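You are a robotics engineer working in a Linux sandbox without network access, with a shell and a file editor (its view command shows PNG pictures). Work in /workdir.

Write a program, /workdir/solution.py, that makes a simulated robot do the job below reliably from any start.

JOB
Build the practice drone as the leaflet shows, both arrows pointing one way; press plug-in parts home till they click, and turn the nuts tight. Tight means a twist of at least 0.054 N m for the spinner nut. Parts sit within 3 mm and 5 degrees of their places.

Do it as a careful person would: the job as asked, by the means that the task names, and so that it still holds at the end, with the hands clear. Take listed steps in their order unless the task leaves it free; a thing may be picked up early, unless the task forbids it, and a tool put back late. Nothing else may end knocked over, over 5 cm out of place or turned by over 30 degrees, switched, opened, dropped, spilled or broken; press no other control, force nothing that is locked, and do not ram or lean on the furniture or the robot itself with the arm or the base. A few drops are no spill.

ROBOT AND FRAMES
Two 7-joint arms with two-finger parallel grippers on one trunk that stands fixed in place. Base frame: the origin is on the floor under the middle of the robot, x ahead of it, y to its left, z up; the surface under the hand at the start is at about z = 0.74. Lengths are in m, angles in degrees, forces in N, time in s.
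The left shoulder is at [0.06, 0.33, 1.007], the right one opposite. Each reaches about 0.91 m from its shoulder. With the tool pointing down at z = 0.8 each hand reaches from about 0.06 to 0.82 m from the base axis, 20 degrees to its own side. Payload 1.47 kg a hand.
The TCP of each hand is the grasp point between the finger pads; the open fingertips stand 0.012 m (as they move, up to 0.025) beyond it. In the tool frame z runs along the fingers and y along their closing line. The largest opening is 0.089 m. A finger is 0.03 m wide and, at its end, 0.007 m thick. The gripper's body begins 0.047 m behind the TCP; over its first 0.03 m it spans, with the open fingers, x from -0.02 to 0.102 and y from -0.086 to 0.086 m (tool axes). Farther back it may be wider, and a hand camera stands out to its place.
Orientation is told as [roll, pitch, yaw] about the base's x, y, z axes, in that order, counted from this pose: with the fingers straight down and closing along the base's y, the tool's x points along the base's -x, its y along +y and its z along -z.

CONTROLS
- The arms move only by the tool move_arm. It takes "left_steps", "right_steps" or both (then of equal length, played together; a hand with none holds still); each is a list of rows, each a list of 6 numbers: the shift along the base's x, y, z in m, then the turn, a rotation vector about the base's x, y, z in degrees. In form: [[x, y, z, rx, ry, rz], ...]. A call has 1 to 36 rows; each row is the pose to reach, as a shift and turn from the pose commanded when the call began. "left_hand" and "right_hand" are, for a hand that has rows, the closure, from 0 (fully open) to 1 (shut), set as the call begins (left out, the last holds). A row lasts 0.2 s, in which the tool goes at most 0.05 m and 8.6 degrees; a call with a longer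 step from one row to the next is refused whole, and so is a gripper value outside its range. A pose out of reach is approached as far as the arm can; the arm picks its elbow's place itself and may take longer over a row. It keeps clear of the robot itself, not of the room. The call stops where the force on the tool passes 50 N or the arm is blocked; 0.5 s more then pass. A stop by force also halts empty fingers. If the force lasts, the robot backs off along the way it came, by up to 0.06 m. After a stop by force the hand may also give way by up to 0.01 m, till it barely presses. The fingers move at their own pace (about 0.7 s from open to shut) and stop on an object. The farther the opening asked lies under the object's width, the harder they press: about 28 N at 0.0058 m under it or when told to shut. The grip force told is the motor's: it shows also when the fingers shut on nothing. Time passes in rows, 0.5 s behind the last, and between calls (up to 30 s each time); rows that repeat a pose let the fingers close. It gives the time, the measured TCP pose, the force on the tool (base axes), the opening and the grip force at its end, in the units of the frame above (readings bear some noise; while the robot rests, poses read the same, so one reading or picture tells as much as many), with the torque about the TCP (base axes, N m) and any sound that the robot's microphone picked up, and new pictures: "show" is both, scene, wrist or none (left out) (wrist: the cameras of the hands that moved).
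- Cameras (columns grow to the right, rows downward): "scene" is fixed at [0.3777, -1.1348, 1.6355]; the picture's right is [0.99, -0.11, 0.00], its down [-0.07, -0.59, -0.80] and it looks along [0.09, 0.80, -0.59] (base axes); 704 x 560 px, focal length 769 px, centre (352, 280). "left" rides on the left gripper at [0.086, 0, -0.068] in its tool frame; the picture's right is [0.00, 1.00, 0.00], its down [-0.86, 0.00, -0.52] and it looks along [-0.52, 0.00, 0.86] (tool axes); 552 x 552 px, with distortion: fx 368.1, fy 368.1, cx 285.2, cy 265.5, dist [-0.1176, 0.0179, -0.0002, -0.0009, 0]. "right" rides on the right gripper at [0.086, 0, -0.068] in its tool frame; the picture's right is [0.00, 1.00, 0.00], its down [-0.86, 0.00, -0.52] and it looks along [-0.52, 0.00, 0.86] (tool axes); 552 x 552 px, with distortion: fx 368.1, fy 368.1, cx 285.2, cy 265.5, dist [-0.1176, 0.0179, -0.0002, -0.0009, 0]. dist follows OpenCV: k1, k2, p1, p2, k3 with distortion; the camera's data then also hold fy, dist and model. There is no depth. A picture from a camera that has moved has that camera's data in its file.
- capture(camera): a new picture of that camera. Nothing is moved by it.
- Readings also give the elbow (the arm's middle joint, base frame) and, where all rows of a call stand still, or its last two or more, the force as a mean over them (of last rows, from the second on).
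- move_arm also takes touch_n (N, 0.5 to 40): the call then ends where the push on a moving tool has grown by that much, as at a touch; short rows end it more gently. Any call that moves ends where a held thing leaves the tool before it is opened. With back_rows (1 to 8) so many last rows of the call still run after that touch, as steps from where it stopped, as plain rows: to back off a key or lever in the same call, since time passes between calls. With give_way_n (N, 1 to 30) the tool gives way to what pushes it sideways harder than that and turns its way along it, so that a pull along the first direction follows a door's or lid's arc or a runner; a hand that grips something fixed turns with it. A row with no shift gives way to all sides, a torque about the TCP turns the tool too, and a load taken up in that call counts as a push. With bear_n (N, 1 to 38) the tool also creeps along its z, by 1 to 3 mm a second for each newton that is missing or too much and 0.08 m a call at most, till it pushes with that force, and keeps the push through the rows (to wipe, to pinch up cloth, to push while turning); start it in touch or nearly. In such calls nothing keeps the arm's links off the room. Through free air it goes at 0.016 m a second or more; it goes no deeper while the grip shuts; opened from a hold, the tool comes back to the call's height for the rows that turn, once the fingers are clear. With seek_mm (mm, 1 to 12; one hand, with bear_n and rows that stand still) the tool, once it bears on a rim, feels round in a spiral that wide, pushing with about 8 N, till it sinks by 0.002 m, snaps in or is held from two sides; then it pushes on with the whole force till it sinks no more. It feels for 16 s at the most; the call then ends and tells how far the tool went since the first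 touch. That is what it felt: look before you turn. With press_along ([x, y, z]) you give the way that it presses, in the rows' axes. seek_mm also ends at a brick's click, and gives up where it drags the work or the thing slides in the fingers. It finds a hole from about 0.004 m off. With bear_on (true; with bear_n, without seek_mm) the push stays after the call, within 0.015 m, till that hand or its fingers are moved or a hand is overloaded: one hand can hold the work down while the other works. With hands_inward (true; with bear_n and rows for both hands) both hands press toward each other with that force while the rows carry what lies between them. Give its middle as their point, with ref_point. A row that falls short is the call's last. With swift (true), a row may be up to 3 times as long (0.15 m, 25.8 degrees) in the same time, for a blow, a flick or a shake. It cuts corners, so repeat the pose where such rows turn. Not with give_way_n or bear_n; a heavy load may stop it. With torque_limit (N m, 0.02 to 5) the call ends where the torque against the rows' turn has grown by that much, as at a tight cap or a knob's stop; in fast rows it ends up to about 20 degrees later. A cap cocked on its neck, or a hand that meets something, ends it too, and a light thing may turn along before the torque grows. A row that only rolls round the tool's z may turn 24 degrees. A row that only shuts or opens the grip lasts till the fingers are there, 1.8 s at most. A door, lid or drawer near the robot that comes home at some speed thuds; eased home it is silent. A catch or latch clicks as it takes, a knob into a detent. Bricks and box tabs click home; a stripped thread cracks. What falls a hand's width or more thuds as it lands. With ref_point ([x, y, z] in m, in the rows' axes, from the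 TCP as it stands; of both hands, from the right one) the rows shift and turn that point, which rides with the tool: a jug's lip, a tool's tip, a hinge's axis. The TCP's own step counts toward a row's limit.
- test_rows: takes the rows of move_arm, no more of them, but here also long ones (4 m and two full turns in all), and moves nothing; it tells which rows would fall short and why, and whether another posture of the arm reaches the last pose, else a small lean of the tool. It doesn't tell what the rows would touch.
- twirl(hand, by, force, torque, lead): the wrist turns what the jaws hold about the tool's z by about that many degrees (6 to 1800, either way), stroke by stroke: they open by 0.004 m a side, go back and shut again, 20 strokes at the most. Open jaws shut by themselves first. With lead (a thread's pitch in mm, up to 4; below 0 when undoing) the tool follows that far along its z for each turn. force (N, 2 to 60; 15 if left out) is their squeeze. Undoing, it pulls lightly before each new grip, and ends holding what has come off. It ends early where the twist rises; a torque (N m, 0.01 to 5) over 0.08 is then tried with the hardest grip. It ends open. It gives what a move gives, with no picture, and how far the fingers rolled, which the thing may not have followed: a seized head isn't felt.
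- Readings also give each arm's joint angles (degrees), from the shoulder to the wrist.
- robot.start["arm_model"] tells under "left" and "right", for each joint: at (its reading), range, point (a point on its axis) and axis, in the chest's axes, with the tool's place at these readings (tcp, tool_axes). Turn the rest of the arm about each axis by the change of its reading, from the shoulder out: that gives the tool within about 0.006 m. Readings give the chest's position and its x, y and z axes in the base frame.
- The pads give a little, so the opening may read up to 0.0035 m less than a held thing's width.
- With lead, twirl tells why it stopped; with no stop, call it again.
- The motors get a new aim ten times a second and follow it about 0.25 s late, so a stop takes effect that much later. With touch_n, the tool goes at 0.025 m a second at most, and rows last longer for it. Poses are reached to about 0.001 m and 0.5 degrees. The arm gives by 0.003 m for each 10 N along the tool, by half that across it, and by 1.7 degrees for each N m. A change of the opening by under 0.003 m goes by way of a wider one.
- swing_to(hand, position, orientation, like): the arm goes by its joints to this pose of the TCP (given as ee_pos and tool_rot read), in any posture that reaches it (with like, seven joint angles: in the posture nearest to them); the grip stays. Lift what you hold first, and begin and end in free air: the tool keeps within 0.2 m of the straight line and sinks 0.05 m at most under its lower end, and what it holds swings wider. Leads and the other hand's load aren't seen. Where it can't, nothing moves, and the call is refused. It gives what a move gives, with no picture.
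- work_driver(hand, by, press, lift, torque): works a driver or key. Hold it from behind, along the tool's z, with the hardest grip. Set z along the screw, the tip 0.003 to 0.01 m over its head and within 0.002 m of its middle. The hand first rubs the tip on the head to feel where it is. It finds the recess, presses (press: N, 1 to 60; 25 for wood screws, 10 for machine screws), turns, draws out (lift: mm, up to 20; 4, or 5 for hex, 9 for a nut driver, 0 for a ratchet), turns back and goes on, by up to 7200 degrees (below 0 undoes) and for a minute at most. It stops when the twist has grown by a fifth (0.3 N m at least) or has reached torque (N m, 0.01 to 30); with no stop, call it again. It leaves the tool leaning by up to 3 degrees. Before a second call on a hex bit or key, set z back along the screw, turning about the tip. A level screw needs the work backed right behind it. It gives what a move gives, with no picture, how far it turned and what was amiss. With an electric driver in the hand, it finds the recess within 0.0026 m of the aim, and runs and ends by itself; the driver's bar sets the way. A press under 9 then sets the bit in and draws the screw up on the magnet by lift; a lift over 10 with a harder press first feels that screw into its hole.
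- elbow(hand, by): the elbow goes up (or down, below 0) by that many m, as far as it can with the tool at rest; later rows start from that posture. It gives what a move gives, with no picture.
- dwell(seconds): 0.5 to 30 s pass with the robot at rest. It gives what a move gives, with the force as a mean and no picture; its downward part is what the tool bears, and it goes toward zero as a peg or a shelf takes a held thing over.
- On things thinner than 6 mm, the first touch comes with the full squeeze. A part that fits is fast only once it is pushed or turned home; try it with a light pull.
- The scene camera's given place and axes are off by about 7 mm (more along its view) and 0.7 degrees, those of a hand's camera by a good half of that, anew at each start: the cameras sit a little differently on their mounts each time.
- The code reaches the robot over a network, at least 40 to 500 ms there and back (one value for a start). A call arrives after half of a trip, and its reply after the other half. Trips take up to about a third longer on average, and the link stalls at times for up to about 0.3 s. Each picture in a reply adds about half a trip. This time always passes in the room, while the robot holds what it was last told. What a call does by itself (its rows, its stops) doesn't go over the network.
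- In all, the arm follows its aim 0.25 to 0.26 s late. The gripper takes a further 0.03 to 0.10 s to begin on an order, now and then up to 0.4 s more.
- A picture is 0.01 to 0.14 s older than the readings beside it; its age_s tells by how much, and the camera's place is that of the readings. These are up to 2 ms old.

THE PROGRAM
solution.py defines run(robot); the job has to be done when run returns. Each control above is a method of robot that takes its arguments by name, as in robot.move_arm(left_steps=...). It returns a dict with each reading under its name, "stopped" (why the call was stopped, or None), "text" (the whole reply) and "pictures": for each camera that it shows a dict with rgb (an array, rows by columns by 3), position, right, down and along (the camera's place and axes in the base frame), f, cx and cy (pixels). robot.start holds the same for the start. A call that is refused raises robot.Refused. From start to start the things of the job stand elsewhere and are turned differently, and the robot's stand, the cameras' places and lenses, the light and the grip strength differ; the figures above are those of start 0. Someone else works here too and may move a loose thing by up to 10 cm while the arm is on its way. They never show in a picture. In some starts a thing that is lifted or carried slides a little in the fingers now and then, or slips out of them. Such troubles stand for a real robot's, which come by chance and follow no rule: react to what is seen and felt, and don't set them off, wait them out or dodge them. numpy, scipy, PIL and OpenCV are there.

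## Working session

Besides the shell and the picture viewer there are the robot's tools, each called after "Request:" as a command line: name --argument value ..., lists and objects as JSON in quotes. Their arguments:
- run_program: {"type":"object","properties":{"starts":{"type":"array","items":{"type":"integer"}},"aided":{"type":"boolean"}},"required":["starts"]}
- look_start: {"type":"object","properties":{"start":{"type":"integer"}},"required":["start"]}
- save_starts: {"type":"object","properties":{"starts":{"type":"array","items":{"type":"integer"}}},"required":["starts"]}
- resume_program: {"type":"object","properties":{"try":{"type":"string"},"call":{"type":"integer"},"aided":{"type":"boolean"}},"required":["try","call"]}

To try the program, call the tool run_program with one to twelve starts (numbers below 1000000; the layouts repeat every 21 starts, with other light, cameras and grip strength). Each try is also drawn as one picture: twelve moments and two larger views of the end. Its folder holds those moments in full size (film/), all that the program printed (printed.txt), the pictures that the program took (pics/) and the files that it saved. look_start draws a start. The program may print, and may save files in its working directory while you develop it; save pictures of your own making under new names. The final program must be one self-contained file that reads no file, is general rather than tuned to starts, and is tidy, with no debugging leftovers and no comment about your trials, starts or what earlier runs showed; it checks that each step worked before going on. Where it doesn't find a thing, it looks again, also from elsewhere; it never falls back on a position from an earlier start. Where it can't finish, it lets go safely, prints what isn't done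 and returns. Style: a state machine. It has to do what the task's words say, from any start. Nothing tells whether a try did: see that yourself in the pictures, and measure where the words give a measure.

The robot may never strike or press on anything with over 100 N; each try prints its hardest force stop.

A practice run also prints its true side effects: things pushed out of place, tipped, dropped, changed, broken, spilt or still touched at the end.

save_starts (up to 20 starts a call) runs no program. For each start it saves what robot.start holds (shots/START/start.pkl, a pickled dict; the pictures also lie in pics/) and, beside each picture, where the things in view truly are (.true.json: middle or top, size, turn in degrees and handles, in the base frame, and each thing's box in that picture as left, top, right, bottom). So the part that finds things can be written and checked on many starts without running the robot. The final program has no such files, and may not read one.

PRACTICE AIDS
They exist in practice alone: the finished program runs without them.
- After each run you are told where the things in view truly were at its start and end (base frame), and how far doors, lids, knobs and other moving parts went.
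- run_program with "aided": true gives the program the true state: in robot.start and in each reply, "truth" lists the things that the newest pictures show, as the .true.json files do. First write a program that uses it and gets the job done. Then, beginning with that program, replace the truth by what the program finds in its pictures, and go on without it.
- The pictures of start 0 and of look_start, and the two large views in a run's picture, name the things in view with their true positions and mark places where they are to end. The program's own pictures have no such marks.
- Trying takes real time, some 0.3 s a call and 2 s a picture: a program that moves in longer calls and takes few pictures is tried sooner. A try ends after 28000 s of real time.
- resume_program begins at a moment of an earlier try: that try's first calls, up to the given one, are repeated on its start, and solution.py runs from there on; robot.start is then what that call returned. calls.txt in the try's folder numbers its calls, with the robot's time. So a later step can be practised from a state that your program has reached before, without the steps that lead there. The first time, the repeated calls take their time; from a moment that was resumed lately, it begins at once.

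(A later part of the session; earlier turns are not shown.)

```bash
cd /workdir; cat src/25_find.py
```

```text
# ---------------------------------------------------------------- finding things

SUPPORTS = np.array([0, 8, 16]) * MM  # the table, a holder, the propeller rack
FLOORS = np.array([22, 46]) * MM  # added to these, they give the heights at which a part may lie on the drone


def disc(radius):
    return cv2.getStructuringElement(cv2.MORPH_ELLIPSE, (2 * int(max(1, radius)) + 1,) * 2)


def silhouettes(view, things):
    mask = np.zeros(view.rgb.shape[:2], np.uint8)
    for thing in things:
        for solid in thing.solids:
            pixels = np.clip(view.project(apply(thing.pose, solid.points)), -3000, 3000)
            cv2.fillConvexPoly(mask, cv2.convexHull(pixels.astype(np.int32)), 1)
    return mask


def evidence(view, colour, known, on_top=False):
    """1 where the picture has that colour, -1 where it has not, 0 where it shows something known.

    With on_top the colour also counts in front of known things that look different.
    """
    scale = view.focal[0] / (place(view.camera)[2] - TABLE)
    mask, value = view.mask(colour), view.image.max(axis=2)
    red, green, blue = cv2.split(cv2.GaussianBlur(np.log(view.image + 1), (0, 0), 1))
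    if colour == "metal":  # a small patch, bluer than a holder or less blue than the table
        tint, window = blue - red, np.ones((int(26 * MM * scale) | 1,) * 2, np.uint8)
        mask = (cv2.morphologyEx(tint, cv2.MORPH_TOPHAT, window) > 0.035) & (tint < 0.2)
        mask |= (cv2.morphologyEx(np.minimum(tint, 0.5), cv2.MORPH_BLACKHAT, window) > 0.1) & (tint < 0.38)
        mask &= (value > 45) & (tint > -0.03) & (abs(green - red - 0.6 * tint) < 0.05)
    elif colour == "white":  # a small patch, or with dark stripes close by, unlike a holder
        mask = cv2.morphologyEx(mask, cv2.MORPH_CLOSE, disc(2.5 * MM * scale))
        stripes = mask * np.float32(cv2.morphologyEx(value, cv2.MORPH_BLACKHAT, disc(2.5 * MM * scale)) > 30)
        plain = np.uint8(cv2.blur(stripes, (int(18 * MM * scale),) * 2) < 0.2)
        pale = cv2.morphologyEx(view.mask("grey"), cv2.MORPH_CLOSE, disc(2.5 * MM * scale))
        rims = [rim for layer in (mask, pale) for rim in cv2.findContours(layer, cv2.RETR_LIST, cv2.CHAIN_APPROX_SIMPLE)[0]
                if max(cv2.boundingRect(rim)[2:]) < 0.11 * scale and cv2.contourArea(rim, True) < 0 and view.holds(rim, 1).all()]
        mask &= cv2.distanceTransform(plain, cv2.DIST_L2, 3) < 24 * MM * scale
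        for rim in rims:
            cv2.fillPoly(mask, [rim], 1)
    elif colour == "black":
        mask = (mask > 0) & (value < 90)
    mask = cv2.morphologyEx(mask.astype(np.uint8), cv2.MORPH_OPEN, disc(1.5 * MM * scale))
    alike = {"metal": ("metal", "grey"), "white": ("white", "grey")}.get(colour, (colour,))
    mimics = [Seen([solid for solid in thing.solids if solid.colour in alike or not on_top], thing.pose) for thing in known]
    present, absent = (np.float32(view.clear > cv2.dilate(silhouettes(view, things), disc(2))) for things in (mimics, known))
    return np.where(mask, present, -absent)


def level_grid(centre, half, cell):
    xs, ys = (np.arange(-n, n + 1) * cell for n in np.ceil(np.ones(2) * half / cell))
    return centre + np.stack(np.meshgrid(xs, ys, [0]), axis=-1)[:, :, 0]


def levelled(view, image, grid):
    """The image as it falls on the grid; 0 outside the picture."""
    pixels = view.project(grid)
    return (sample(image, pixels).T * view.holds(pixels).T).T


def stencil(kind, attitude, sight, cell):
    """The part seen from sight, cast on the level of its middle: positive on its colour, negative around."""
    pose = attitude @ shift(-kind.middle)
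    eye = apply(inverse(pose), sight)
    size = 2 * int(np.ceil((kind.radius + 12 * MM) / cell)) + 1
    drawing, fine = np.zeros((4 * size,) * 2, np.uint8), cell / 4
    for solid in kind.solids:
        if solid.colour == kind.colour or not kind.solids[0].hides(eye, solid.middle[None])[0]:
            points = apply(pose, solid.points)
            cast = sight[:2] + (points - sight)[:, :2] * sight[2] / (sight[2] - points[:, 2:])
            cv2.fillConvexPoly(drawing, cv2.convexHull(np.int32(cast / fine + 2 * size)), 1 + (solid.colour != kind.colour))
    inside = drawing == 1
    around = cv2.distanceTransform(np.uint8(~inside), cv2.DIST_L2, 3) < 6 * MM / fine
    around &= ~inside if kind.colour in HUES else drawing == 0
    weights = inside / max(inside.sum(), 1) - around / max(around.sum(), 1)
    return 8 * cv2.resize(np.float32(weights), (size, size), interpolation=cv2.INTER_AREA)


def likeness(kind, attitude, layers, cell):
    """For each cell, how well the part so turned explains the layers: (line of sight, levelled evidence)."""
    hits, seen = 0, 0.1
    for sight, image in layers:
        weights = stencil(kind, attitude, sight, cell)
        hits = hits + cv2.filter2D(image, -1, weights, borderType=cv2.BORDER_CONSTANT)
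        seen = seen + cv2.filter2D(np.float32(image != 0), -1, abs(weights), borderType=cv2.BORDER_CONSTANT)
    return hits / np.maximum(seen, 0.7 * len(layers))


def attitudes(kind, rest):
    period = kind.period if tilt(rest) < 1 else 360
    count = max(6, int(np.radians(period) * kind.radius / (9 * MM))) if period else 1
    return [turn(Z * yaw) @ moved_to(rest, 0) for yaw in np.arange(count) * period / count]


def showing(views, point, known=()):
    """The views that show the point, the nearest first."""
    def shows(view):
        pixel = view.project(point)
        return view.holds(pixel, 10) and view.clear[int(pixel[1]), int(pixel[0])] and not hidden(view, point[None], known)[0]

    return sorted(filter(shows, views), key=lambda view: length(place(view.camera) - point))


def tilt(pose):
    return angle_between(pose[:3, 2], Z)


def likely_spots(kind, proofs, centre, half, supports):
    """Where on the table the kind may be, the likeliest spot first; it is most expected at the centre."""
    cell, merits, grids = 3 * MM, [], []
    for rest, support in itertools.product(kind.rests[:2], supports[1:2] if len(kind.rests) > 1 else supports[::2]):
        grid = level_grid(np.r_[centre[:2], TABLE + support + apply(rest, kind.middle)[2]], half, cell)
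        images = np.array([levelled(view, proof, grid) for view, proof in proofs.items()])
        layer = 10 * Z, images.sum(axis=0) / (abs(images).sum(axis=0) + 0.3)
        merits.append(np.max([likeness(kind, attitude, [layer], cell) for attitude in attitudes(kind, rest)], axis=0))
        grids.append(grid)
    grids = np.reshape(grids, (-1, 3))
    merits = np.ravel(merits) * np.where(length(grids[:, :2] - centre[:2]) < 0.02, 1.3, 1)
    while merits.max() > 0.25:
        spot = grids[merits.argmax()]
        merits[length((grids - spot)[:, :2]) < min(1.5 * kind.radius, 30 * MM)] = 0
        yield spot


def examine(kind, proofs, spot, known, supports, axis):
    """The way of resting near that spot that best explains the pictures, if any does; axis: where the part should point."""
    views = showing(proofs, spot, known)[:4]
    cell = np.clip(kind.radius / 14, 1.2 * MM, 3 * MM)
    guesses = []
    ring = np.array([apply(turn(Z * angle), X * 15 * MM) for angle in range(0, 360, 15)]) + np.r_[spot[:2], TABLE]
    bare = kind is NUT and any(sample(view.mask("table"), view.project(ring)).mean() > 0.75 for view in views)
    for rest, support in itertools.product(kind.rests if views else [], [0] if bare else supports):
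        middle = np.r_[spot[:2], TABLE + support + apply(rest, kind.middle)[2]]
        grid = level_grid(middle, kind.radius + 25 * MM, cell)
        layers = [(place(view.camera) - middle, levelled(view, proofs[view], grid)) for view in views]
        for attitude in attitudes(kind, rest):
            merit = likeness(kind, attitude, layers, cell) * (length(grid - middle) < 18 * MM)
            pose = shift(grid[np.unravel_index(merit.argmax(), merit.shape)]) @ attitude @ shift(-kind.middle)
            guesses.append((merit.max() - support - 0.1 * (angle_between(pose[:3, 2], axis) > 20), pose, id(rest)))
    guesses = sorted((guess for guess in guesses if guess[0] > 0.4), key=lambda guess: -guess[0])
    trials = []
    for rank, (merit, pose, rest) in enumerate(guesses):
        rivals = [other for _, other, its_rest in guesses[:rank] if its_rest == rest and other[:3, 2] @ pose[:3, 2] > 0]
        if rank > 2 and len(rivals) > 2 * (tilt(pose) < 1):
            continue
        reach = round(0.17 * min(kind.radius, 0.035) * views[0].focal[0] / length(place(views[0].camera) - spot))
        found = fit(views, kind.solids, pose, ON_TABLE, known, (max(reach, 2), max(reach // 2, 2), 2))
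        if length(place(found.pose) - place(pose)) < 3 * MM + 0.2 * kind.radius:
            trials.append((merit, found))
    if not trials:
        return None
    merit, found = max(trials, key=lambda trial: trial[0] + trial[1].score)
    if len(views) > 1 and kind is not NUT:
        leaning = fit(views, kind.solids, found.pose, ANY_WAY, known, (8, 5, 3, 2))
        found = leaning if leaning.score > found.score + 0.1 else found
    return found._replace(score=(merit + found.score) / 2)


def find(kind, views, known, centre, half, count=1, floor=0, axis=Z):
    """Up to so many parts of that kind in an area of the table, the most convincing first."""
    proofs = {view: evidence(view, kind.colour, known, floor > 0) for view in views}
    fits = []
    for spot in itertools.islice(likely_spots(kind, proofs, centre, half, floor + SUPPORTS), count + 6):
        found = examine(kind, proofs, spot, known, floor + SUPPORTS, axis)
        if found and found.score > 0.5 and all(length(place(found.pose) - place(other.pose)) > 0.015 for other in fits):
            fits.append(found)
        if sum(other.score > 0.75 for other in fits) >= count:
            break
    return sorted(fits, key=lambda found: -found.score)


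def as_sunk(view, solids, pose):
    """The pose of a held part: as it was, unless the picture clearly shows it lower."""
    stay, *trials = (fit([view], solids, raised(pose, -depth * MM), UPRIGHT[2:3] / 8, reaches=(3, 2)) for depth in range(0, 13, 2))
    best = max(trials, key=lambda trial: trial.score)
    return best.pose if best.score > max(stay.score + 0.15, 0.4) and best.pose[2, 3] < pose[2, 3] - 1.5 * MM else pose


def find_frame(views):
    """The frame's rough pose: where sockets of all four colours lie in their square."""
    cell = 3 * MM
    xs, ys = np.arange(0.2, 1.1, cell), np.arange(-0.8, 0.8, cell)
    grid = np.stack(np.meshgrid(xs, ys, [TABLE + 34 * MM]), axis=-1)[:, :, 0]
    seen, shares = np.zeros(grid.shape[:2], np.float32), dict.fromkeys(SOCKETS, 0)
    for view in views:
        pixels = view.project(grid)
        visible = view.holds(pixels) & (sample(view.clear, pixels) > 0)
        seen += visible
        for colour in SOCKETS:
            shares[colour] = shares[colour] + visible * sample(view.mask(colour), pixels)
    for colour in SOCKETS:
        share = shares[colour] / (seen + 0.5)
        shares[colour] = np.maximum(cv2.GaussianBlur(share, (0, 0), 3) - cv2.GaussianBlur(share, (0, 0), 12), 0) ** 0.5
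    best, pose = 1.9, None
    for yaw in range(0, 360, 2):
        votes = sum(np.roll(shares[colour], -np.round(apply(turn(Z * yaw), at)[1::-1] * MM / cell).astype(int), (0, 1))
                    for colour, at in SOCKETS.items())
        if votes.max() > best:
            row, column = np.unravel_index(votes.argmax(), votes.shape)
            best, pose = votes.max(), shift([xs[column], ys[row], TABLE]) @ turn(Z * yaw)
    return pose


def calibrate(views, frame):
    """Fits the cameras' errors of mounting and the frame's pose to the same pictures."""
    lenses = list(dict.fromkeys(view.lens for view in views))
    spread = np.r_[1, 1, 1, np.tile([5, 5, 5, 0.5, 0.5, 0.5, 0.3], len(lenses))]

    def settle(values):
        for lens, error in zip(lenses, values[3:].reshape(-1, 7)):
            lens.error = error
        return nudged(frame, values[:3] @ ON_TABLE)

    values = np.concatenate([np.zeros(3)] + [lens.error for lens in lenses])
    views = [view for view in views if view.holds(view.project(place(frame)), -60)]
    for reach in (30, 18, 10, 5, 3, 2):
        solids = FRAME.solids if reach < 15 else [solid for solid in FRAME.solids if solid.colour in HUES]
        matches = [match_edges(view, solids, settle(values), reach) for view in views]

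        def errors(trial):
            pose = settle(trial)
            return np.concatenate([misses(edges, pose) for edges in matches] + [trial / spread])

        values = least_squares(errors, values, loss="cauchy", f_scale=reach / 4, x_scale=spread, max_nfev=10).x
    return fit(views, FRAME.solids, settle(values), reaches=(2,))
```

```bash
cd /workdir; sed -n 1,330p src/60_job.py
```

```text
# ---------------------------------------------------------------- the job

SURVEY = [(0.42, 0.60, 0.34, 0, 31), (0.70, 0.52, 0.42, 0, 31), (0.72, 0.31, 0.42, 0, 31), (0.46, 0.45, 0.34, 0, 31),
          (0.47, 0.29, 0.34, 0, 31), (0.42, 0.11, 0.34, 0, 45), (0.70, 0.10, 0.42, 0, 31),
          (0.58, 0.18, 0.42, -90, -5), (0.58, 0.45, 0.42, -90, -5)]  # x, y, distance, heading, lean, for the left hand
KINDS = [CONTROLLER, BATTERY, *MOTORS.values(), ORANGE_PROPELLER, BLACK_PROPELLER, MAST, CANOPY, NUT]  # the plainest first
HOVER = 32 * MM
MOST_SETBACKS = MOST_RELAYS = 12  # in one step of the leaflet
MOST_REPAIRS = 3  # after the last step


class GiveUp(Exception):
    """The job can't be finished."""


class Job:
    """The state machine. Each state is a method that returns the next one."""

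    def __init__(self, robot):
        self.sounds = []
        self.arms = [Arm(robot, hand, self.sounds) for hand in HANDS]
        self.arm = self.arms[1]
        self.frame = self.ground = None
        self.todo, self.done, self.loose = list(LEAFLET), [], []
        self.part = self.plan = self.view = None
        self.errand = "fit"  # or "aside": what is to happen to self.part
        self.keep_clear = []  # what a part that is put aside has to stay away from
        self.cleared = []  # the parts that were to be put aside, once for each try
        self.covered = []  # points on the table that the drone is to be slid away from
        self.direct = False  # whether the plan ends at the seat
        self.held = None  # the pose of the part in the tool's frame
        self.astray = False  # whether the part is away from where it was last seen at rest
        self.seated = False  # whether it has been left in its seat
        self.bumped = False  # whether something was met where nothing was known
        self.latches = {}  # for each plug-in place: whether its catch was last heard to take
        self.setbacks = self.relays = self.repairs = 0

    def run(self):
        state = self.survey
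        try:
            while state:
                try:
                    state = state()
                except (Setback, ValueError, IndexError, cv2.error) as setback:  # the latter: pictures that make no sense
                    self.setbacks += 1
                    if self.setbacks > MOST_SETBACKS:
                        raise GiveUp(setback) from setback
                    print(f"Trying again: {setback}")
                    self.bumped |= isinstance(setback, Bump)
                    state = self.recover
        except GiveUp as reason:
            self.abandon(reason)

    # ---- what is where

    @property
    def seat(self):
        return self.frame @ self.todo[0].seat

    def drone(self, steps, frame=None):
        frame = self.frame if frame is None else frame
        return [Part(FRAME, frame)] + [Part(step.kind, frame @ step.seat) for step in steps]

    def finished(self, frame):
        """The space that the whole drone will take."""
        sweeps = [Seen(SWEEP, frame @ step.seat) for step in LEAFLET if step.kind in PROPELLERS.values()]
        return self.drone(LEAFLET, frame) + sweeps

    def things(self, without=None):
        return self.drone(self.done) + [part for part in self.loose if part is not without]

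    def room(self, without=None):
        return Room(self.ground, self.things(without))

    def latched(self):
        """Whether the catch at this step's place holds, by the last sound heard there."""
        where = self.todo[0].arm or self.todo[0].kind
        if self.sounds:
            self.latches[where] = self.sounds[-1] != "pop"
            self.sounds.clear()
        return self.latches.get(where, False)

    def use(self, arm):
        """Only one arm is over the table at a time."""
        if arm is not self.arm:
            self.arm.park()
            self.arm = arm

    def tour(self, offset=0):
        views = []
        for arm in sorted(self.arms, key=lambda arm: arm is self.arm):
            self.use(arm)
            arm.climb()
            arm.stay(opening=OPEN)
            for x, y, distance, heading, lean in SURVEY:
                arm.swing(aimed_at(np.array([x, (y + offset) * arm.side, TABLE]), distance, heading * arm.side, lean))
                views.append(arm.look())
        return views

    def look_at(self, target, distance, arm=None):
        self.use(arm or min(self.arms, key=lambda arm: arm.distance(target) - 0.1 * (arm is self.arm)))
        room, views = self.room(), []
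        for pose in viewpoints(self.arm, target, distance, room, self.things(self.part))[::-1]:
            with contextlib.suppress(FellShort):
                self.arm.travel(pose, room, opening=OPEN)
            views.append(self.arm.look())
        if not views:
            raise Setback("there is no place to look from")
        return views

    def track_frame(self, views, others=()):
        """Corrects the frame's pose by these views; tells whether they show it where it was."""
        hiding = [*self.things(self.part)[1:], *others]
        found = fit(views, FRAME.solids, self.frame, ON_TABLE * [[1], [1], [0.01]], hiding, (14, 7, 3, 2))
        if found.score > 0.55:
            self.frame = found.pose
            self.done = [self.as_spun(step, views) if step.kind in PROPELLERS.values() else step for step in self.done]
        return found.score > 0.55

    def as_spun(self, step, views):
        """The step, with its propeller turned as the views show it."""
        poses = [step.seat @ turn(Z * yaw) for yaw in range(0, 180, 3)]
        blades = np.array([(x, y, 4.6) for x in np.r_[-70:-29:5, 30:71:5] for y in (-5, 0, 5)]) * MM
        points = spread(self.frame @ poses, blades)
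        votes = sum(levelled(view, evidence(view, step.kind.colour, self.drone([])), points).sum(axis=1) for view in views)
        return step._replace(seat=poses[votes.argmax()]) if votes.max() > max(votes[0], 0) + 20 else step

    def relocate_frame(self):
        views = self.look_at(place(self.frame), 0.36)
        if not self.track_frame(views):
            self.frame = next((pose for pose in map(find_frame, self.wider(views)) if pose is not None), self.frame)
            if not self.track_frame(self.look_at(place(self.frame), 0.36)):
                raise Setback("the frame is not where it was")

    def sighting(self, kind, views, centre, half):
        """Where these views show the part at hand, on the table or else on the drone; None if they don't."""
        known = self.things(self.part)
        finds = find(kind, views, known, centre, half, axis=self.part.axis if self.part else Z)
        if not finds or finds[0].score < 0.7:
            heights = TABLE + relief(known)
            finds += [found for floor in FLOORS for found in find(kind, views, known, centre, half, floor=floor)
                      if under(heights, apply(found.pose, kind.points)).max() > kind.bottom(found.pose) - 8 * MM]
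        best = max(finds, key=lambda found: found.score, default=None)
        return best.pose if best and best.score > 0.55 else None

    def wider(self, views):
        yield views
        yield self.tour(0.02 * (self.setbacks % 3 - 1))

    # ---- states: getting ready

    def survey(self):
        views = self.tour(-0.02 * self.setbacks)
        for arm in self.arms:
            arm.lens.balance([view for view in views if view.lens is arm.lens])
        frame = find_frame(views)
        if frame is None:
            raise Setback("the frame is not in sight")
        ground = Ground(views, [Part(FRAME, frame)])
        room = Room(ground, [])
        for arm in sorted(self.arms, key=lambda arm: arm is not self.arm):
            self.use(arm)
            for heading, height in (-110, 0.21), (-60, 0.13), (0, 0.21), (60, 0.13), (110, 0.21):
                pose = tool_pose(place(frame) + Z * height, arm.azimuth(place(frame)) + heading)
                while arm.distance(place(pose)) > 0.4 and (arm.strain(pose)[0] == np.inf or room.intrusion(pose, OPEN)[0] > -0.04):
                    pose = arm.drawn_in(pose, 0.02)
                arm.swing(pose)
                views.append(arm.look())
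        found = calibrate(views, frame)
        if found.score < 0.6:
            raise Setback("the pictures of the frame don't agree")
        self.frame = found.pose
        self.take_stock(views, ground.area)
        self.ground = Ground(views, self.things())
        return self.choose

    def take_stock(self, views, area):
        """Finds all the parts that are still to be fitted."""
        self.loose = []
        for kind in KINDS:
            count = sum(step.kind is kind for step in self.todo)
            if count:
                self.loose += [Part(kind, found.pose) for found in find(kind, views, self.things(), *area, count)[:count]]

    def choose(self):
        """Decides what to handle next: the frame, a part that is in the way, or the next part of the leaflet."""
        self.part, self.astray, self.seated = None, False, False
        if not self.todo:
            return self.final_check
        kind = self.todo[0].kind
        spare = 8 * MM if any(step.arm for step in self.done) else 0
        motors_due = self.todo[0].arm and overreach(self.arms, self.frame).min(axis=1).max() > spare
        if self.covered or motors_due or min(arm.distance(place(self.seat)) for arm in self.arms) > UPRIGHT_REACH + 0.01:
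            return self.slide_frame
        self.part, self.errand, self.keep_clear = self.handiest(kind), "fit", self.finished(self.frame)
        if kind in PROPELLERS.values():
            self.todo[0] = self.turned_clear(self.todo[0])
        hemmed = self.todo[0].arm and next(filter(self.would_be_hemmed_in, self.loose), None)
        if hemmed:
            self.part, self.errand = hemmed, "aside"
            self.cleared.append(hemmed)
        return self.inspect if self.part else self.search

    def turned_clear(self, step):
        """The step, with its propeller so turned that the blades keep away from the other loose parts."""
        gaps = np.minimum(distance_to(relief([part for part in self.loose if part is not self.part])), 0.04)
        poses = [step.seat @ turn(Z * yaw) for yaw in range(0, 180, 15)]
        return step._replace(seat=max(poses, key=lambda pose: gaps[relief([Part(step.kind, self.frame @ pose)]) > 0].mean()))

    def would_be_hemmed_in(self, part):
        """Whether the next step (for a nut: any later one) would leave little room to pick this part up."""
        step = self.todo[0]
        if part is self.part or length(part.middle - place(self.seat)) > 0.2 or self.cleared.count(part) > 1:
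            return False
        coming = self.finished(self.frame) if part.kind is NUT else self.drone([step])
        return not handy(self.arms, part, Room(self.ground, self.things(part) + coming))

    def handiest(self, kind):
        """Of the loose parts of this kind, the one that leaves the best pairing with the seats; after setbacks, another."""
        parts = [part for part in self.loose if part.kind is kind]
        sides = [(self.frame @ step.seat)[1, 3] for step in self.todo if step.kind is kind]
        parts.sort(key=lambda part: part.pose[1, 3])
        return parts[(sorted(sides).index(sides[0]) + self.setbacks // 4) % len(parts)] if parts else None

    def slide_frame(self):
        """Slides the frame over the table, to bring its sockets into reach or to get at something under it."""
        covered, self.covered = self.covered, []
        goal, blocking = plan_slide(self.arms, self.drone(self.done), self.ground, self.loose, covered)
        if blocking:
            step = step_between(self.frame, goal)
            self.keep_clear = self.finished(goal) + [Part(FRAME, nudged(self.frame, step * k / 8)) for k in range(8)]
            self.part, self.errand = blocking[0], "aside"
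            return self.inspect
        self.relocate_frame()
        options = []
        for arm, grip in itertools.product(self.arms, frame_grips()):
            cost = grip.cost
            for frame in self.frame, goal:
                room = Room(self.ground, self.drone([step for step in self.done if step.kind is not BATTERY], frame)[1:] + self.loose)
                cost += awkwardness(arm, frame @ grip.pose, grip.width, room, TABLE)[0]
            options.append(Plan(cost, arm, grip, goal))
        cost, arm, grip, _ = min(options, key=lambda plan: plan.cost)
        if cost == np.inf:
            raise Setback("the frame can't be gripped")
        self.use(arm)
        arm.travel(raised(self.frame @ grip.pose, CLEAR), self.room(), opening=grip.width + SLACK)
        if not self.track_frame([arm.look()]):
            raise Setback("the frame has moved")
        self.take_hold(self.frame @ grip.pose, grip.width)
        arm.move(goal @ grip.pose, fast=6 * MM)
        self.frame = goal
        self.let_go(grip.width)
        self.relocate_frame()
        return self.choose

    # ---- states: picking a part up

    def search(self):
        """Looks for the part round its last place, then over the whole table; failing that, in its seat or under the drone."""
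        kind = self.part.kind if self.part else self.todo[0].kind
        self.loose, self.astray = [part for part in self.loose if part is not self.part], False
        for views in self.wider(self.look_at(self.part.middle if self.part else place(self.frame), 0.36)):
            self.track_frame(views)
            pose = self.sighting(kind, views, *self.ground.area)
            if pose is not None:
                self.loose.append(Part(kind, pose))
                self.ground.explain(self.loose[-1])
                return self.choose
        if self.part and self.errand == "fit" and (kind is NUT or self.seen_closely(self.todo[0])):
            return self.regrip
        if self.setbacks % 4 == 3:
            self.covered = list(apply(self.frame, np.linspace(-Y, Y, 5) * 0.08))
        raise Setback(f"the {kind.name} is not in sight")

    def future_room(self):
        """The room without the part at hand, and with all that it has to keep clear of."""
        return Room(self.ground, self.things(self.part) + self.keep_clear)

    def make_plan(self):
        part, room, future = self.part, self.room(self.part), self.future_room()
        fitting = self.errand == "fit"

        def useful(moved):
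            return plan_fitting(self.arms, moved, self.seat, room) if fitting else handy(self.arms, moved, future)

        self.plan = fitting and useful(part)
        self.direct = bool(self.plan)
        if not self.direct:
            holds = {arm: holds_on(arm, part, room, 180) for arm in self.arms}
            takers = [arm for arm in self.arms if fitting and arm.distance(place(self.seat)) < UPRIGHT_REACH + 0.02]
            for arms in filter(None, (takers, self.arms)):
                self.plan = self.plan or plan_relay(part, holds, arms, room, future.clearance(), useful)
        return self.plan

    def inspect(self):
        """Measures the part from close by and plans its move."""
        part, plan = self.part, self.make_plan()
        views = self.look_at(part.middle, 0.17 + part.kind.radius / 2, plan.arm if plan else None)
        if length(part.middle - place(self.frame)) < 0.22:
            self.track_frame(views)
        pose = self.sighting(part.kind, views, part.middle, 0.04 + part.kind.radius)
        if pose is None:
            self.astray = True
            raise Setback(f"the {part.kind.name} is not where it was")
        before, part.pose = part.middle, pose
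        if length(part.middle - before) > 0.03:
            raise Setback(f"the {part.kind.name} has moved")
        return self.grasp if self.make_plan() else self.make_room

    def make_room(self):
        """Has the nearest thing moved away from a part that can't be gripped."""
        part = self.part
        gaps = distance_to(relief([part]))
        near = [(gaps[relief([other]) > 0].min(), other) for other in self.loose if other is not part and self.cleared.count(other) < 2]
        gap, other = min(near + [(gaps[relief(self.drone(self.done)) > 0].min(), None)], key=lambda pair: pair[0])
        if gap < 0.04 and other:
            self.keep_clear.append(part)
            self.part, self.errand = other, "aside"
            self.cleared.append(other)
            return self.inspect
        self.covered = [apply(part.pose, solid.middle) for solid in part.solids[:3]] if gap < 0.04 else []
        raise Setback(f"there is no way to move the {part.kind.name}")

    def grasp(self):
        part, (_, arm, grip, _) = self.part, self.plan
        others = self.things(part)
        self.use(arm)
        tool = part.pose @ grip.pose
        above = apply(part.pose, part.kind.points)[:, 2].max() - apply(tool, gripper_points(round(grip.width / MM))[0])[:, 2].min()
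        arm.travel(raised(tool, above + 0.015), self.room(), opening=grip.width + SLACK)
```

```bash
cd /workdir; cat dev/nl.py dev/n7.py dev/n5.py; cat dev/ed.py; ls tmp/nuts | sed 's/[0-9_]*//g' | sort | uniq -c; ls tmp/nuts | head -5
```

```text
from u1 import *
from u3 import load,_NAMES
_jobs={}
def case(name):
    path=glob.glob(f'/workdir/tmp/nuts/{name}*')[0];D=pickle.load(open(path,'rb'));run=name[:11]
    if run not in _jobs: _jobs.clear();_jobs[run]=load(sorted(glob.glob(f'/workdir/runs/{run}/state_*'))[0])
    job=_jobs[run];s=D[-1]['state']
    if 'survey' in path: job=load(sorted(glob.glob(f'/workdir/runs/{run}/state_*'))[0])
    else:
        job.frame=s['frame'];job.done=[Step(_NAMES[n],a,b) for n,a,b in s['done'] if n in _NAMES]
        L=[Part(_NAMES.get(n) or ROTORS[n.split()[0]],p) for n,p in s['loose']];job.loose=L;job.part=None if s['part'] is None else L[s['part']]
    views=[]
    for d in D:
        p=dict(d['pic']);p['rgb']=cv2.imdecode(p['rgb'],1);views.append(View(p,job.arms[HANDS.index(d['hand'])].lens,d['opening']))
    truth={(tuple(t['centre']),t['yaw'],t['tilt']) for d in D for t in d['truth'] or [] if 'nut' in t['name']}
    return job,views,truth
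def names(pat): return sorted(os.path.basename(f)[:-4] for f in glob.glob('/workdir/tmp/nuts/*') if re.search(pat,f))
def zoom(v,point,size=200,rad=.024,poses=(),gain=1.25):
    c=v.project(point);k=size/2/(rad*v.focal[0]/length(place(v.camera)-point))
    im=cv2.warpAffine(np.clip(v.image*gain,0,255).astype(np.uint8)[:,:,::-1].copy(),np.array([[k,0,size/2-k*c[0]],[0,k,size/2-k*c[1]]]),(size,size),flags=cv2.INTER_CUBIC)
    for pose,col in zip(poses,[(0,255,0),(0,0,255)]):
        if pose is not None:
            cv2.polylines(im,[cv2.convexHull(np.int32(8*((v.project(apply(pose,NUT.points))-c)*k+size/2)))],True,col,1,cv2.LINE_AA,3)
    return im
def sheet(ims,k=6,out='/workdir/tmp/p.png'):
    ims=list(ims)+[ims[0]*0]*(-len(ims)%k);cv2.imwrite(out,np.vstack([np.hstack(ims[i:i+k]) for i in range(0,len(ims),k)]))
from nl import *
exec(open('nm.py').read())
LY={'027_start48_0496':(.7250,-.1415),'027_start48_0520':(.7355,-.2472),'027_start48_0548':(.7245,-.2528),'027_start48_0828':(.8022,-.4703),'027_start48_0947':(.5707,-.2751),'027_start48_0990':(.4098,-.1924)}
S=pickle.load(open('../tmp/nutset.pkl','rb'));C=[];k=0
for n,pose,t,spots,aided in S:
    if n[:16] in LY: t=((*LY[n[:16]],.748),0,90)
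    if not spots or re.match('023_start26_0(633|647|661|675|703|717|731)',n): continue
    cat='ph' if pose is None and not t else None if not t else 'ly' if t[2]>20 else 'ho' if t[0][2]>.755 else 'up'
    k+=cat=='up'
    if cat is None or cat=='up' and k%8: continue
    job,views,tr=case(n);c=np.array(t[0]) if t else job.part.middle
    C.append((n,cat,views,job.things(job.part),min(spots,key=lambda s:length(s-c)) if t else c,c))
def ev(show=False):
    R={}
    for n,cat,views,known,spot,c in C:
        F=examine_nut(views,spot,known,SUPPORTS[:2])
        if not F: continue
        e=[length(apply(f.pose,NUT.middle)-c)/MM for f in F];right=int(np.argmin(e))
        R.setdefault(cat,[]).append((e[0],F[right].score/max([f.score for j,f in enumerate(F) if j!=right]+[1e-3]),F[0].score,*F[0].count,*((apply(F[0].pose,NUT.middle)-c)/MM)))
        if show and (e[0]>2 and cat!='ph'): print('  ',n[:16],np.round(R[cat][-1],2))
    for cat,r in R.items():
        r=np.array(r);q=lambda j:np.percentile(r[:,j],[0,50,100]).round(2)
        print(' ',cat,len(r),*(() if cat=='ph' else('bad',(r[:,0]>2).sum(),'err',np.median(r[:,0]).round(1),'margin',q(1)[:2])),'gain',q(2),'rel',q(3),'in',q(4),'out',q(5))
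base=dict(PAR)
if __name__!="__main__": sys.argv[1:]=[]
for a in sys.argv[1:]:
    PAR.update(base);PAR.update(eval(f'dict({a})'));print(a or 'base');ev(not a)
# build a compact evaluation set: (name, views, known, spot, truth)
from nl import *
import json
def start_truth(run):
    k=int(run[9:11])%21;T=set()
    for f in glob.glob(f'/workdir/shots/{k}/pics/*.true.json'):
        j=json.load(open(f));j=j if isinstance(j,list) else next(v for v in j.values() if isinstance(v,list) and v and isinstance(v[0],dict))
        T|={(tuple(t['centre']),t['yaw'],t['tilt']) for t in j if 'nut' in t['name']}
    return T
if __name__=='__main__':
  out=[]
  for n in names('inspect'):
    job,views,tr=case(n);known=job.things(job.part);aided=bool(tr)
    pose=job.sighting(NUT,views,job.part.middle,.054);c=job.part.middle if pose is None else apply(pose,NUT.middle)
    t=min(tr or start_truth(n),key=lambda t:length(np.array(t[0])-c));d=length(np.array(t[0])-c)
    if d>(.03 if aided else .004): t=None
    proofs={v:evidence(v,'metal',known) for v in views};spots=list(itertools.islice(likely_spots(NUT,proofs,job.part.middle,.054,SUPPORTS),5))
    out.append((n,pose,t,spots,aided))
  pickle.dump(out,open('../tmp/nutset.pkl','wb'))
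  for n,pose,t,spots,aided in out:
    if pose is None or t and (length(apply(pose,NUT.middle)-t[0])>.002 or t[2]>20) or not t and (aided or tilt(pose)>1): print(n[:16],pose is not None and (round(tilt(pose)),((apply(pose,NUT.middle)-t[0])*1e3).round() if t else ''),t and (t[0][2],t[2]),len(spots))
  print(len(out),sum(o[2] is not None for o in out))
import glob
def sub(a,b,n=1):
    fs=[f for f in glob.glob('/workdir/src/*.py')+['/workdir/dev/trace.py'] if a in open(f).read()]
    assert sum(open(f).read().count(a) for f in fs)==n,(a,[(f,open(f).read().count(a)) for f in fs])
    for f in fs:
        s=open(f).read();open(f,'w').write(s.replace(a,b))
def redef(name,text,where=None):
    import re
    fs=[f for f in glob.glob('/workdir/src/*.py') if re.search(rf'^ *(def|class) {name}[(:]',open(f).read(),re.M) and (where is None or where in f)];assert len(fs)==1,(name,fs)
    L=open(fs[0]).read().split('\n');ids=[i for i,l in enumerate(L) if re.match(rf' *(def|class) {name}[(:]',l)];assert len(ids)==1,(name,ids)
    i=ids[0];ind=len(L[i])-len(L[i].lstrip());j=i+1
    while j<len(L) and (not L[j].strip() or len(L[j])-len(L[j].lstrip())>ind): j+=1
    if text:
        while not L[j-1].strip(): j-=1
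    L[i:j]=text.strip('\n').split('\n') if text else []
    open(fs[0],'w').write('\n'.join(L))
    267 startinspect.pkl
     72 startsearch.pkl
     40 startsurvey.pkl
023_start25_0004_survey.pkl
023_start25_0261_inspect.pkl
023_start25_0455_inspect.pkl
023_start25_0504_inspect.pkl
023_start25_0545_inspect.pkl
```

```bash
cd /workdir; sed -n 330,632p src/60_job.py
```

```text
        arm.travel(raised(tool, above + 0.015), self.room(), opening=grip.width + SLACK)
        found = fit([arm.look()], part.solids, part.pose, ON_TABLE * [[1], [1], [0.01]], others, (6, 3, 2))
        if found.score < 0.4 or length(place(found.pose) - place(part.pose)) > 4 * MM:
            raise Setback(f"the {part.kind.name} has moved")
        self.take_hold(tool, grip.width)
        view = arm.look()
        pose = view.tool @ inverse(grip.pose)
        found = fit([view], part.solids, raised(pose, part.pose[2, 3] - pose[2, 3]), ON_TABLE * [[1], [1], [0.1]], others, (8, 4, 2))
        self.held, self.astray = inverse(view.tool) @ found.pose, True
        arm.rise(HOVER)
        return self.carry

    def take_hold(self, tool, width):
        arm = self.arm
        arm.move(raised(tool, arm.aim[2, 3] - tool[2, 3]))
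        if arm.creep(tool, 5, pace=3 * MM):
            if arm.pose[2, 3] > tool[2, 3] + 2 * MM:
                self.ground.rough |= relief([Seen(fingers(round(arm.opening / MM))[:2], tool)]) > 0
                raise Bump("the fingers met something")
            arm.move(tool)
        self.close_on(width)

    def close_on(self, width):
        self.arm.stay(4, opening=0)
        if not -4.5 * MM < self.arm.opening - width < 3 * MM:
            raise Setback("the fingers did not close on the part")

    def let_go(self, width):
        self.held = None
        self.arm.stay(3, opening=width + SLACK * 0.7)
        self.arm.rise(CLEAR)

    # ---- states: putting it in its place

    def track_held(self):
        """Takes a picture, and notes it if the part has slid down in the fingers."""
        view = self.arm.look()
        if self.arm.opening < self.plan.grip.width - 5 * MM:
            raise Setback(f"the {self.part.kind.name} has slipped out")
        self.part.pose = as_sunk(view, self.part.solids, view.tool @ self.held)
        self.held = inverse(view.tool) @ self.part.pose
        return view

    def tool_for(self, pose):
        """The aim that brings the held part to that pose."""
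        kind = self.part.kind
        if not kind.period:
            pose = pose @ turn(Z * bearing((inverse(pose) @ self.part.pose)[:3, 0]))
        return pose @ inverse(self.held)

    def carry(self):
        arm, goal = self.arm, self.plan.goal
        self.track_held()
        arm.travel(raised(goal, HOVER) @ self.plan.grip.pose, self.room(self.part), apply(self.held, self.part.kind.points), fast=20 * MM)
        return self.line_up if self.direct else self.set_down

    def set_down(self):
        arm, part = self.arm, self.part
        self.track_held()
        tool = self.tool_for(self.plan.goal)
        if not arm.creep(raised(tool, 6 * MM), 2.5, pace=4 * MM):
            arm.creep(raised(tool, -0.5 * MM), 2.5, pace=MM)
        if arm.pose[2, 3] > tool[2, 3] + 12 * MM:
            self.ground.top &= relief([Part(part.kind, self.plan.goal)]) == 0
            raise Bump("the spot is not free")
        part.pose, part.axis = part.kind.set_on(self.plan.goal, TABLE), self.plan.goal[:3, 2]
        self.let_go(self.plan.grip.width)
        self.astray = False
        self.relays += 1
        if self.relays > MOST_RELAYS:
            raise GiveUp(f"the {part.kind.name} can't be brought to its place")
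        return self.choose

    def line_up(self):
        """Brings the part right over its seat, as the camera sees both."""
        on_frame = inverse(self.frame) @ self.plan.goal
        for _ in range(3):
            if not self.track_frame([self.track_held()], [self.part]):
                raise Setback("the frame is not where it was")
            self.plan = self.plan._replace(goal=self.frame @ on_frame)
            tool = raised(self.tool_for(self.plan.goal), HOVER)
            if self.arm.is_at(tool, 3 * MM, 3):
                break
            self.arm.move(tool, fast=8 * MM)
        kind, grip = self.part.kind, self.plan.grip
        slip = place(self.held) - place(inverse(grip.pose))
        cramped = length(slip) > 3 * MM and self.room(self.part).intrusion(raised(tool, -HOVER), grip.width)[0] > 2 * MM
        if cramped or kind is NUT and slip[2] > 2.5 * MM:
            raise Setback(f"the {kind.name} has shifted in the fingers")
        return self.set_nut if kind is NUT else self.insert

    def insert(self):
        """Lowers the part into its seat."""
        tool = self.tool_for(self.plan.goal)
        depth, force = (0.5 * MM, 3) if self.part.kind in PROPELLERS.values() else (3 * MM, 7)
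        self.arm.move(raised(tool, 21 * MM), fast=4 * MM)
        self.arm.creep(raised(tool, -depth), force)
        return self.press_home

    def press_home(self):
        """Works the part down if it isn't yet; a plug-in part till it clicks."""
        arm, kind, tool = self.arm, self.part.kind, self.tool_for(self.plan.goal)

        def home():
            return arm.pose[2, 3] < tool[2, 3] + 2 * MM if kind in PROPELLERS.values() else self.latched()

        if not home():
            arm.press(12, seek_mm=3)
        if not home():
            arm.press(12, [np.r_[0, 0, 0, Z * 6 * np.sin(k * np.pi / 16)] for k in range(33)])
        if not home():
            arm.rise(HOVER)
            raise Setback(f"the {kind.name} did not go home")
        self.held, self.seated = None, True
        if kind in THREADED:
            return self.tighten
        self.let_go(self.plan.grip.width)
        return self.check

    def set_nut(self):
        """Lowers the nut till the tip of the shaft is well inside it."""
        arm, tool = self.arm, self.tool_for(self.plan.goal)

        def perched():
            return arm.pose[2, 3] > tool[2, 3] + 5.5 * MM

        arm.move(raised(tool, 14 * MM), fast=4 * MM)
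        arm.creep(raised(tool, 3 * MM), 3, pace=MM)
        for width in 2, 3:
            if perched():
                arm.press(8, seek_mm=width)
        if perched():
            arm.rise(HOVER)
            raise Setback("the nut did not go onto its shaft")
        self.held, self.seated = None, True
        return self.tighten

    def regrip(self):
        """Takes hold of the part again, if it is in its seat."""
        part = self.part
        part.pose, self.astray, self.seated = self.seat, True, False
        self.plan = plan_fitting(self.arms, part, self.seat, self.room(part))
        if not self.plan:
            raise Setback(f"the {part.kind.name} is out of reach")
        _, arm, grip, goal = self.plan
        self.use(arm)
        arm.travel(raised(goal @ grip.pose, CLEAR), self.room(), opening=grip.width + SLACK)
        self.track_frame([arm.look()], [part])
        part.pose = moved_to(goal, place(self.seat))
        self.take_hold(raised(part.pose @ grip.pose, 3 * MM), grip.width)
        if part.kind in THREADED:
            self.seated = True
            return self.tighten
        self.held = inverse(arm.pose) @ part.pose
        return self.press_home

    def straddle_nut(self):
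        """Opens the fingers round the nut and sets them upright, just over the propeller."""
        arm = self.arm
        arm.stay(3, opening=NUT.widths[0] + 8 * MM)
        height = (self.seat @ self.plan.grip.pose)[2, 3] + 2 * MM
        arm.move(tool_pose([*arm.aim[:2, 3], height], bearing(arm.aim[:3, 0])))

    def tighten(self):
        """Turns the nut to the torque, with a light squeeze while the thread catches. An early stop is tried twice."""
        turned, stops = 0, 0
        for _ in range(10):
            rolled, tight = self.arm.twirl(900, squeeze=12 if turned < 500 and not stops else 20)
            turned, stops = turned + rolled, stops + 1 if tight else 0
            if self.arm.opening < NUT.widths[0] - 5 * MM:
                self.seated = False
                raise Setback("the nut has left its shaft")
            self.straddle_nut()
            if stops > 1 or tight and turned > 1500:
                return self.press_motor
        raise Setback("the nut does not get tight")

    def press_motor(self):
        """The nut may have drawn the motor out of its catch: turns it back into line, and presses it home beside the nut."""
        arm = self.arm
        self.close_on(NUT.widths[0])
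        if not self.latched():
            arm.move(nudged(arm.aim, np.r_[0, 0, 0, Z * (3.5, 2, 5)[self.setbacks % 3]]))
        arm.stay(3, opening=NUT.widths[0] + 4 * MM)
        arm.press(10)
        if not self.latched():
            arm.press(16)
        arm.rise(CLEAR)
        if not self.latched():
            raise Setback("the motor did not click home again")
        return self.check

    def seen_at_seat(self, step, views):
        """Whether the views show the step's part in its place."""
        if not self.track_frame(views, self.drone([step])[1:]):
            return False
        step = next((other for other in self.done if title(other) == title(step)), step)
        seat = self.frame @ step.seat
        others = self.drone([other for other in self.done if other is not step])
        freedom = np.diag([0.2 * MM, 0.2 * MM, 5 * MM, 0, 0, 5])[[0, 1, 2, 5]]
        found = fit(views, step.kind.solids, seat, freedom, others, (8, 4, 2))
        return found.score > 0.45 and length(place(found.pose) - place(seat)) < 2.5 * MM

    def seen_closely(self, step):
        self.relocate_frame()
        return self.seen_at_seat(step, self.look_at(apply(self.frame @ step.seat, step.kind.middle), 0.2))

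    def check(self):
        """Makes sure by sight and sound that the step is done."""
        step, views = self.todo[0], [self.arm.look()]
        self.part.pose = self.seat
        if step.kind in PROPELLERS.values():
            step = self.as_spun(step, views)
        if not (self.seen_at_seat(step, views) or self.seen_closely(step)):
            self.seated = step.kind in THREADED
            raise Setback(f"the {step.kind.name} is not in its place")
        if not (self.latched() or step.kind in PROPELLERS.values()):
            raise Setback(f"the catch has let go of the {step.kind.name}")
        self.loose = [part for part in self.loose if part is not self.part]
        self.todo, self.done = self.todo[1:], self.done + [step]
        self.setbacks = self.relays = 0
        for arm in self.arms:
            arm.shunned.clear()
        print(f"Fitted: {title(step)}")
        return self.choose

    # ---- states: setbacks and the end

    def recover(self):
        """Frees the hand, putting down what it still holds, and takes the step up again."""
        arm, part = self.arm, self.part
        if self.ground is None:
            return self.survey
        arm.shunned.append(arm.destination)
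        arm.stay()
        if self.held is not None:
            part.pose = arm.pose @ self.held
        if self.held is not None and arm.opening > 2 * MM:
            self.put_back()
        else:
            self.let_go(min(arm.opening, OPEN - SLACK))
        if self.astray:
            part.pose, part.axis = part.kind.set_on(part.pose, TABLE), Z
        arm.park()
        self.relocate_frame()
        if self.seated:
            return self.check if part.kind in PROPELLERS.values() else self.regrip
        if self.bumped:
            self.bumped = self.astray = False
            self.take_stock(self.tour(), self.ground.area)
        return self.search if self.astray else self.choose

    def put_back(self):
        """Stands what the hand holds on a free spot."""
        arm, part = self.arm, self.part
        if arm.opening < self.plan.grip.width - 5 * MM:  # it has slid down and hangs by its thin top
            tips = apply(arm.pose, Z * fingertip(arm.opening))
            part.pose = raised(part.pose, tips[2] + 8 * MM - apply(part.pose, part.kind.points)[:, 2].max())
            self.held = inverse(arm.pose) @ part.pose
        holds = {arm: [self.plan.grip._replace(pose=inverse(self.held), width=arm.opening)]}
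        plan = plan_relay(part, holds, [arm], self.room(part), self.future_room().clearance(), bool)
        if not plan:
            raise GiveUp(f"there is no place to put the {part.kind.name} down")
        self.plan = plan
        self.carry()
        self.set_down()

    def final_check(self):
        """Looks whether all parts have stayed in their places (the canopy hides the controller), and refits those that haven't."""
        views = self.look_at(place(self.frame), 0.36)
        self.todo = [step for step in self.done
                     if step.kind is not CONTROLLER and not self.seen_at_seat(step, views) and not self.seen_closely(step)]
        if not self.todo:
            self.arm.park()
            print("The drone is built.")
            return None
        self.done = [step for step in self.done if title(step) not in map(title, self.todo)]
        rotors = [step._replace(kind=ROTORS[step.arm]) for step in self.todo if step.kind.colour == step.arm]
        self.todo = rotors + [step for step in self.todo if all(step.arm != other.arm for other in rotors)]
        self.latches.clear()
        self.repairs += 1
        if self.repairs > MOST_REPAIRS or any(step.kind in PROPELLERS.values() for step in self.todo):
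            raise GiveUp("not all parts have stayed in their places")
        return self.choose

    def abandon(self, reason):
        """Lowers what the hand still holds till it rests on something, lets go and leaves."""
        print(f"Stopped: {reason}. Not done: {', '.join(map(title, self.todo)) or 'the last check'}.")
        arm = self.arm
        with contextlib.suppress(Setback):
            if self.held is not None:
                arm.creep(raised(arm.aim, TABLE - self.part.kind.bottom(arm.aim @ self.held)), 2.5, pace=4 * MM)
            self.let_go(min(arm.opening, OPEN - SLACK))
            arm.park()


def title(step):
    return step.kind.name + (f" on the {step.arm} arm" if step.arm else "")


def run(robot):
    Job(robot).run()
```

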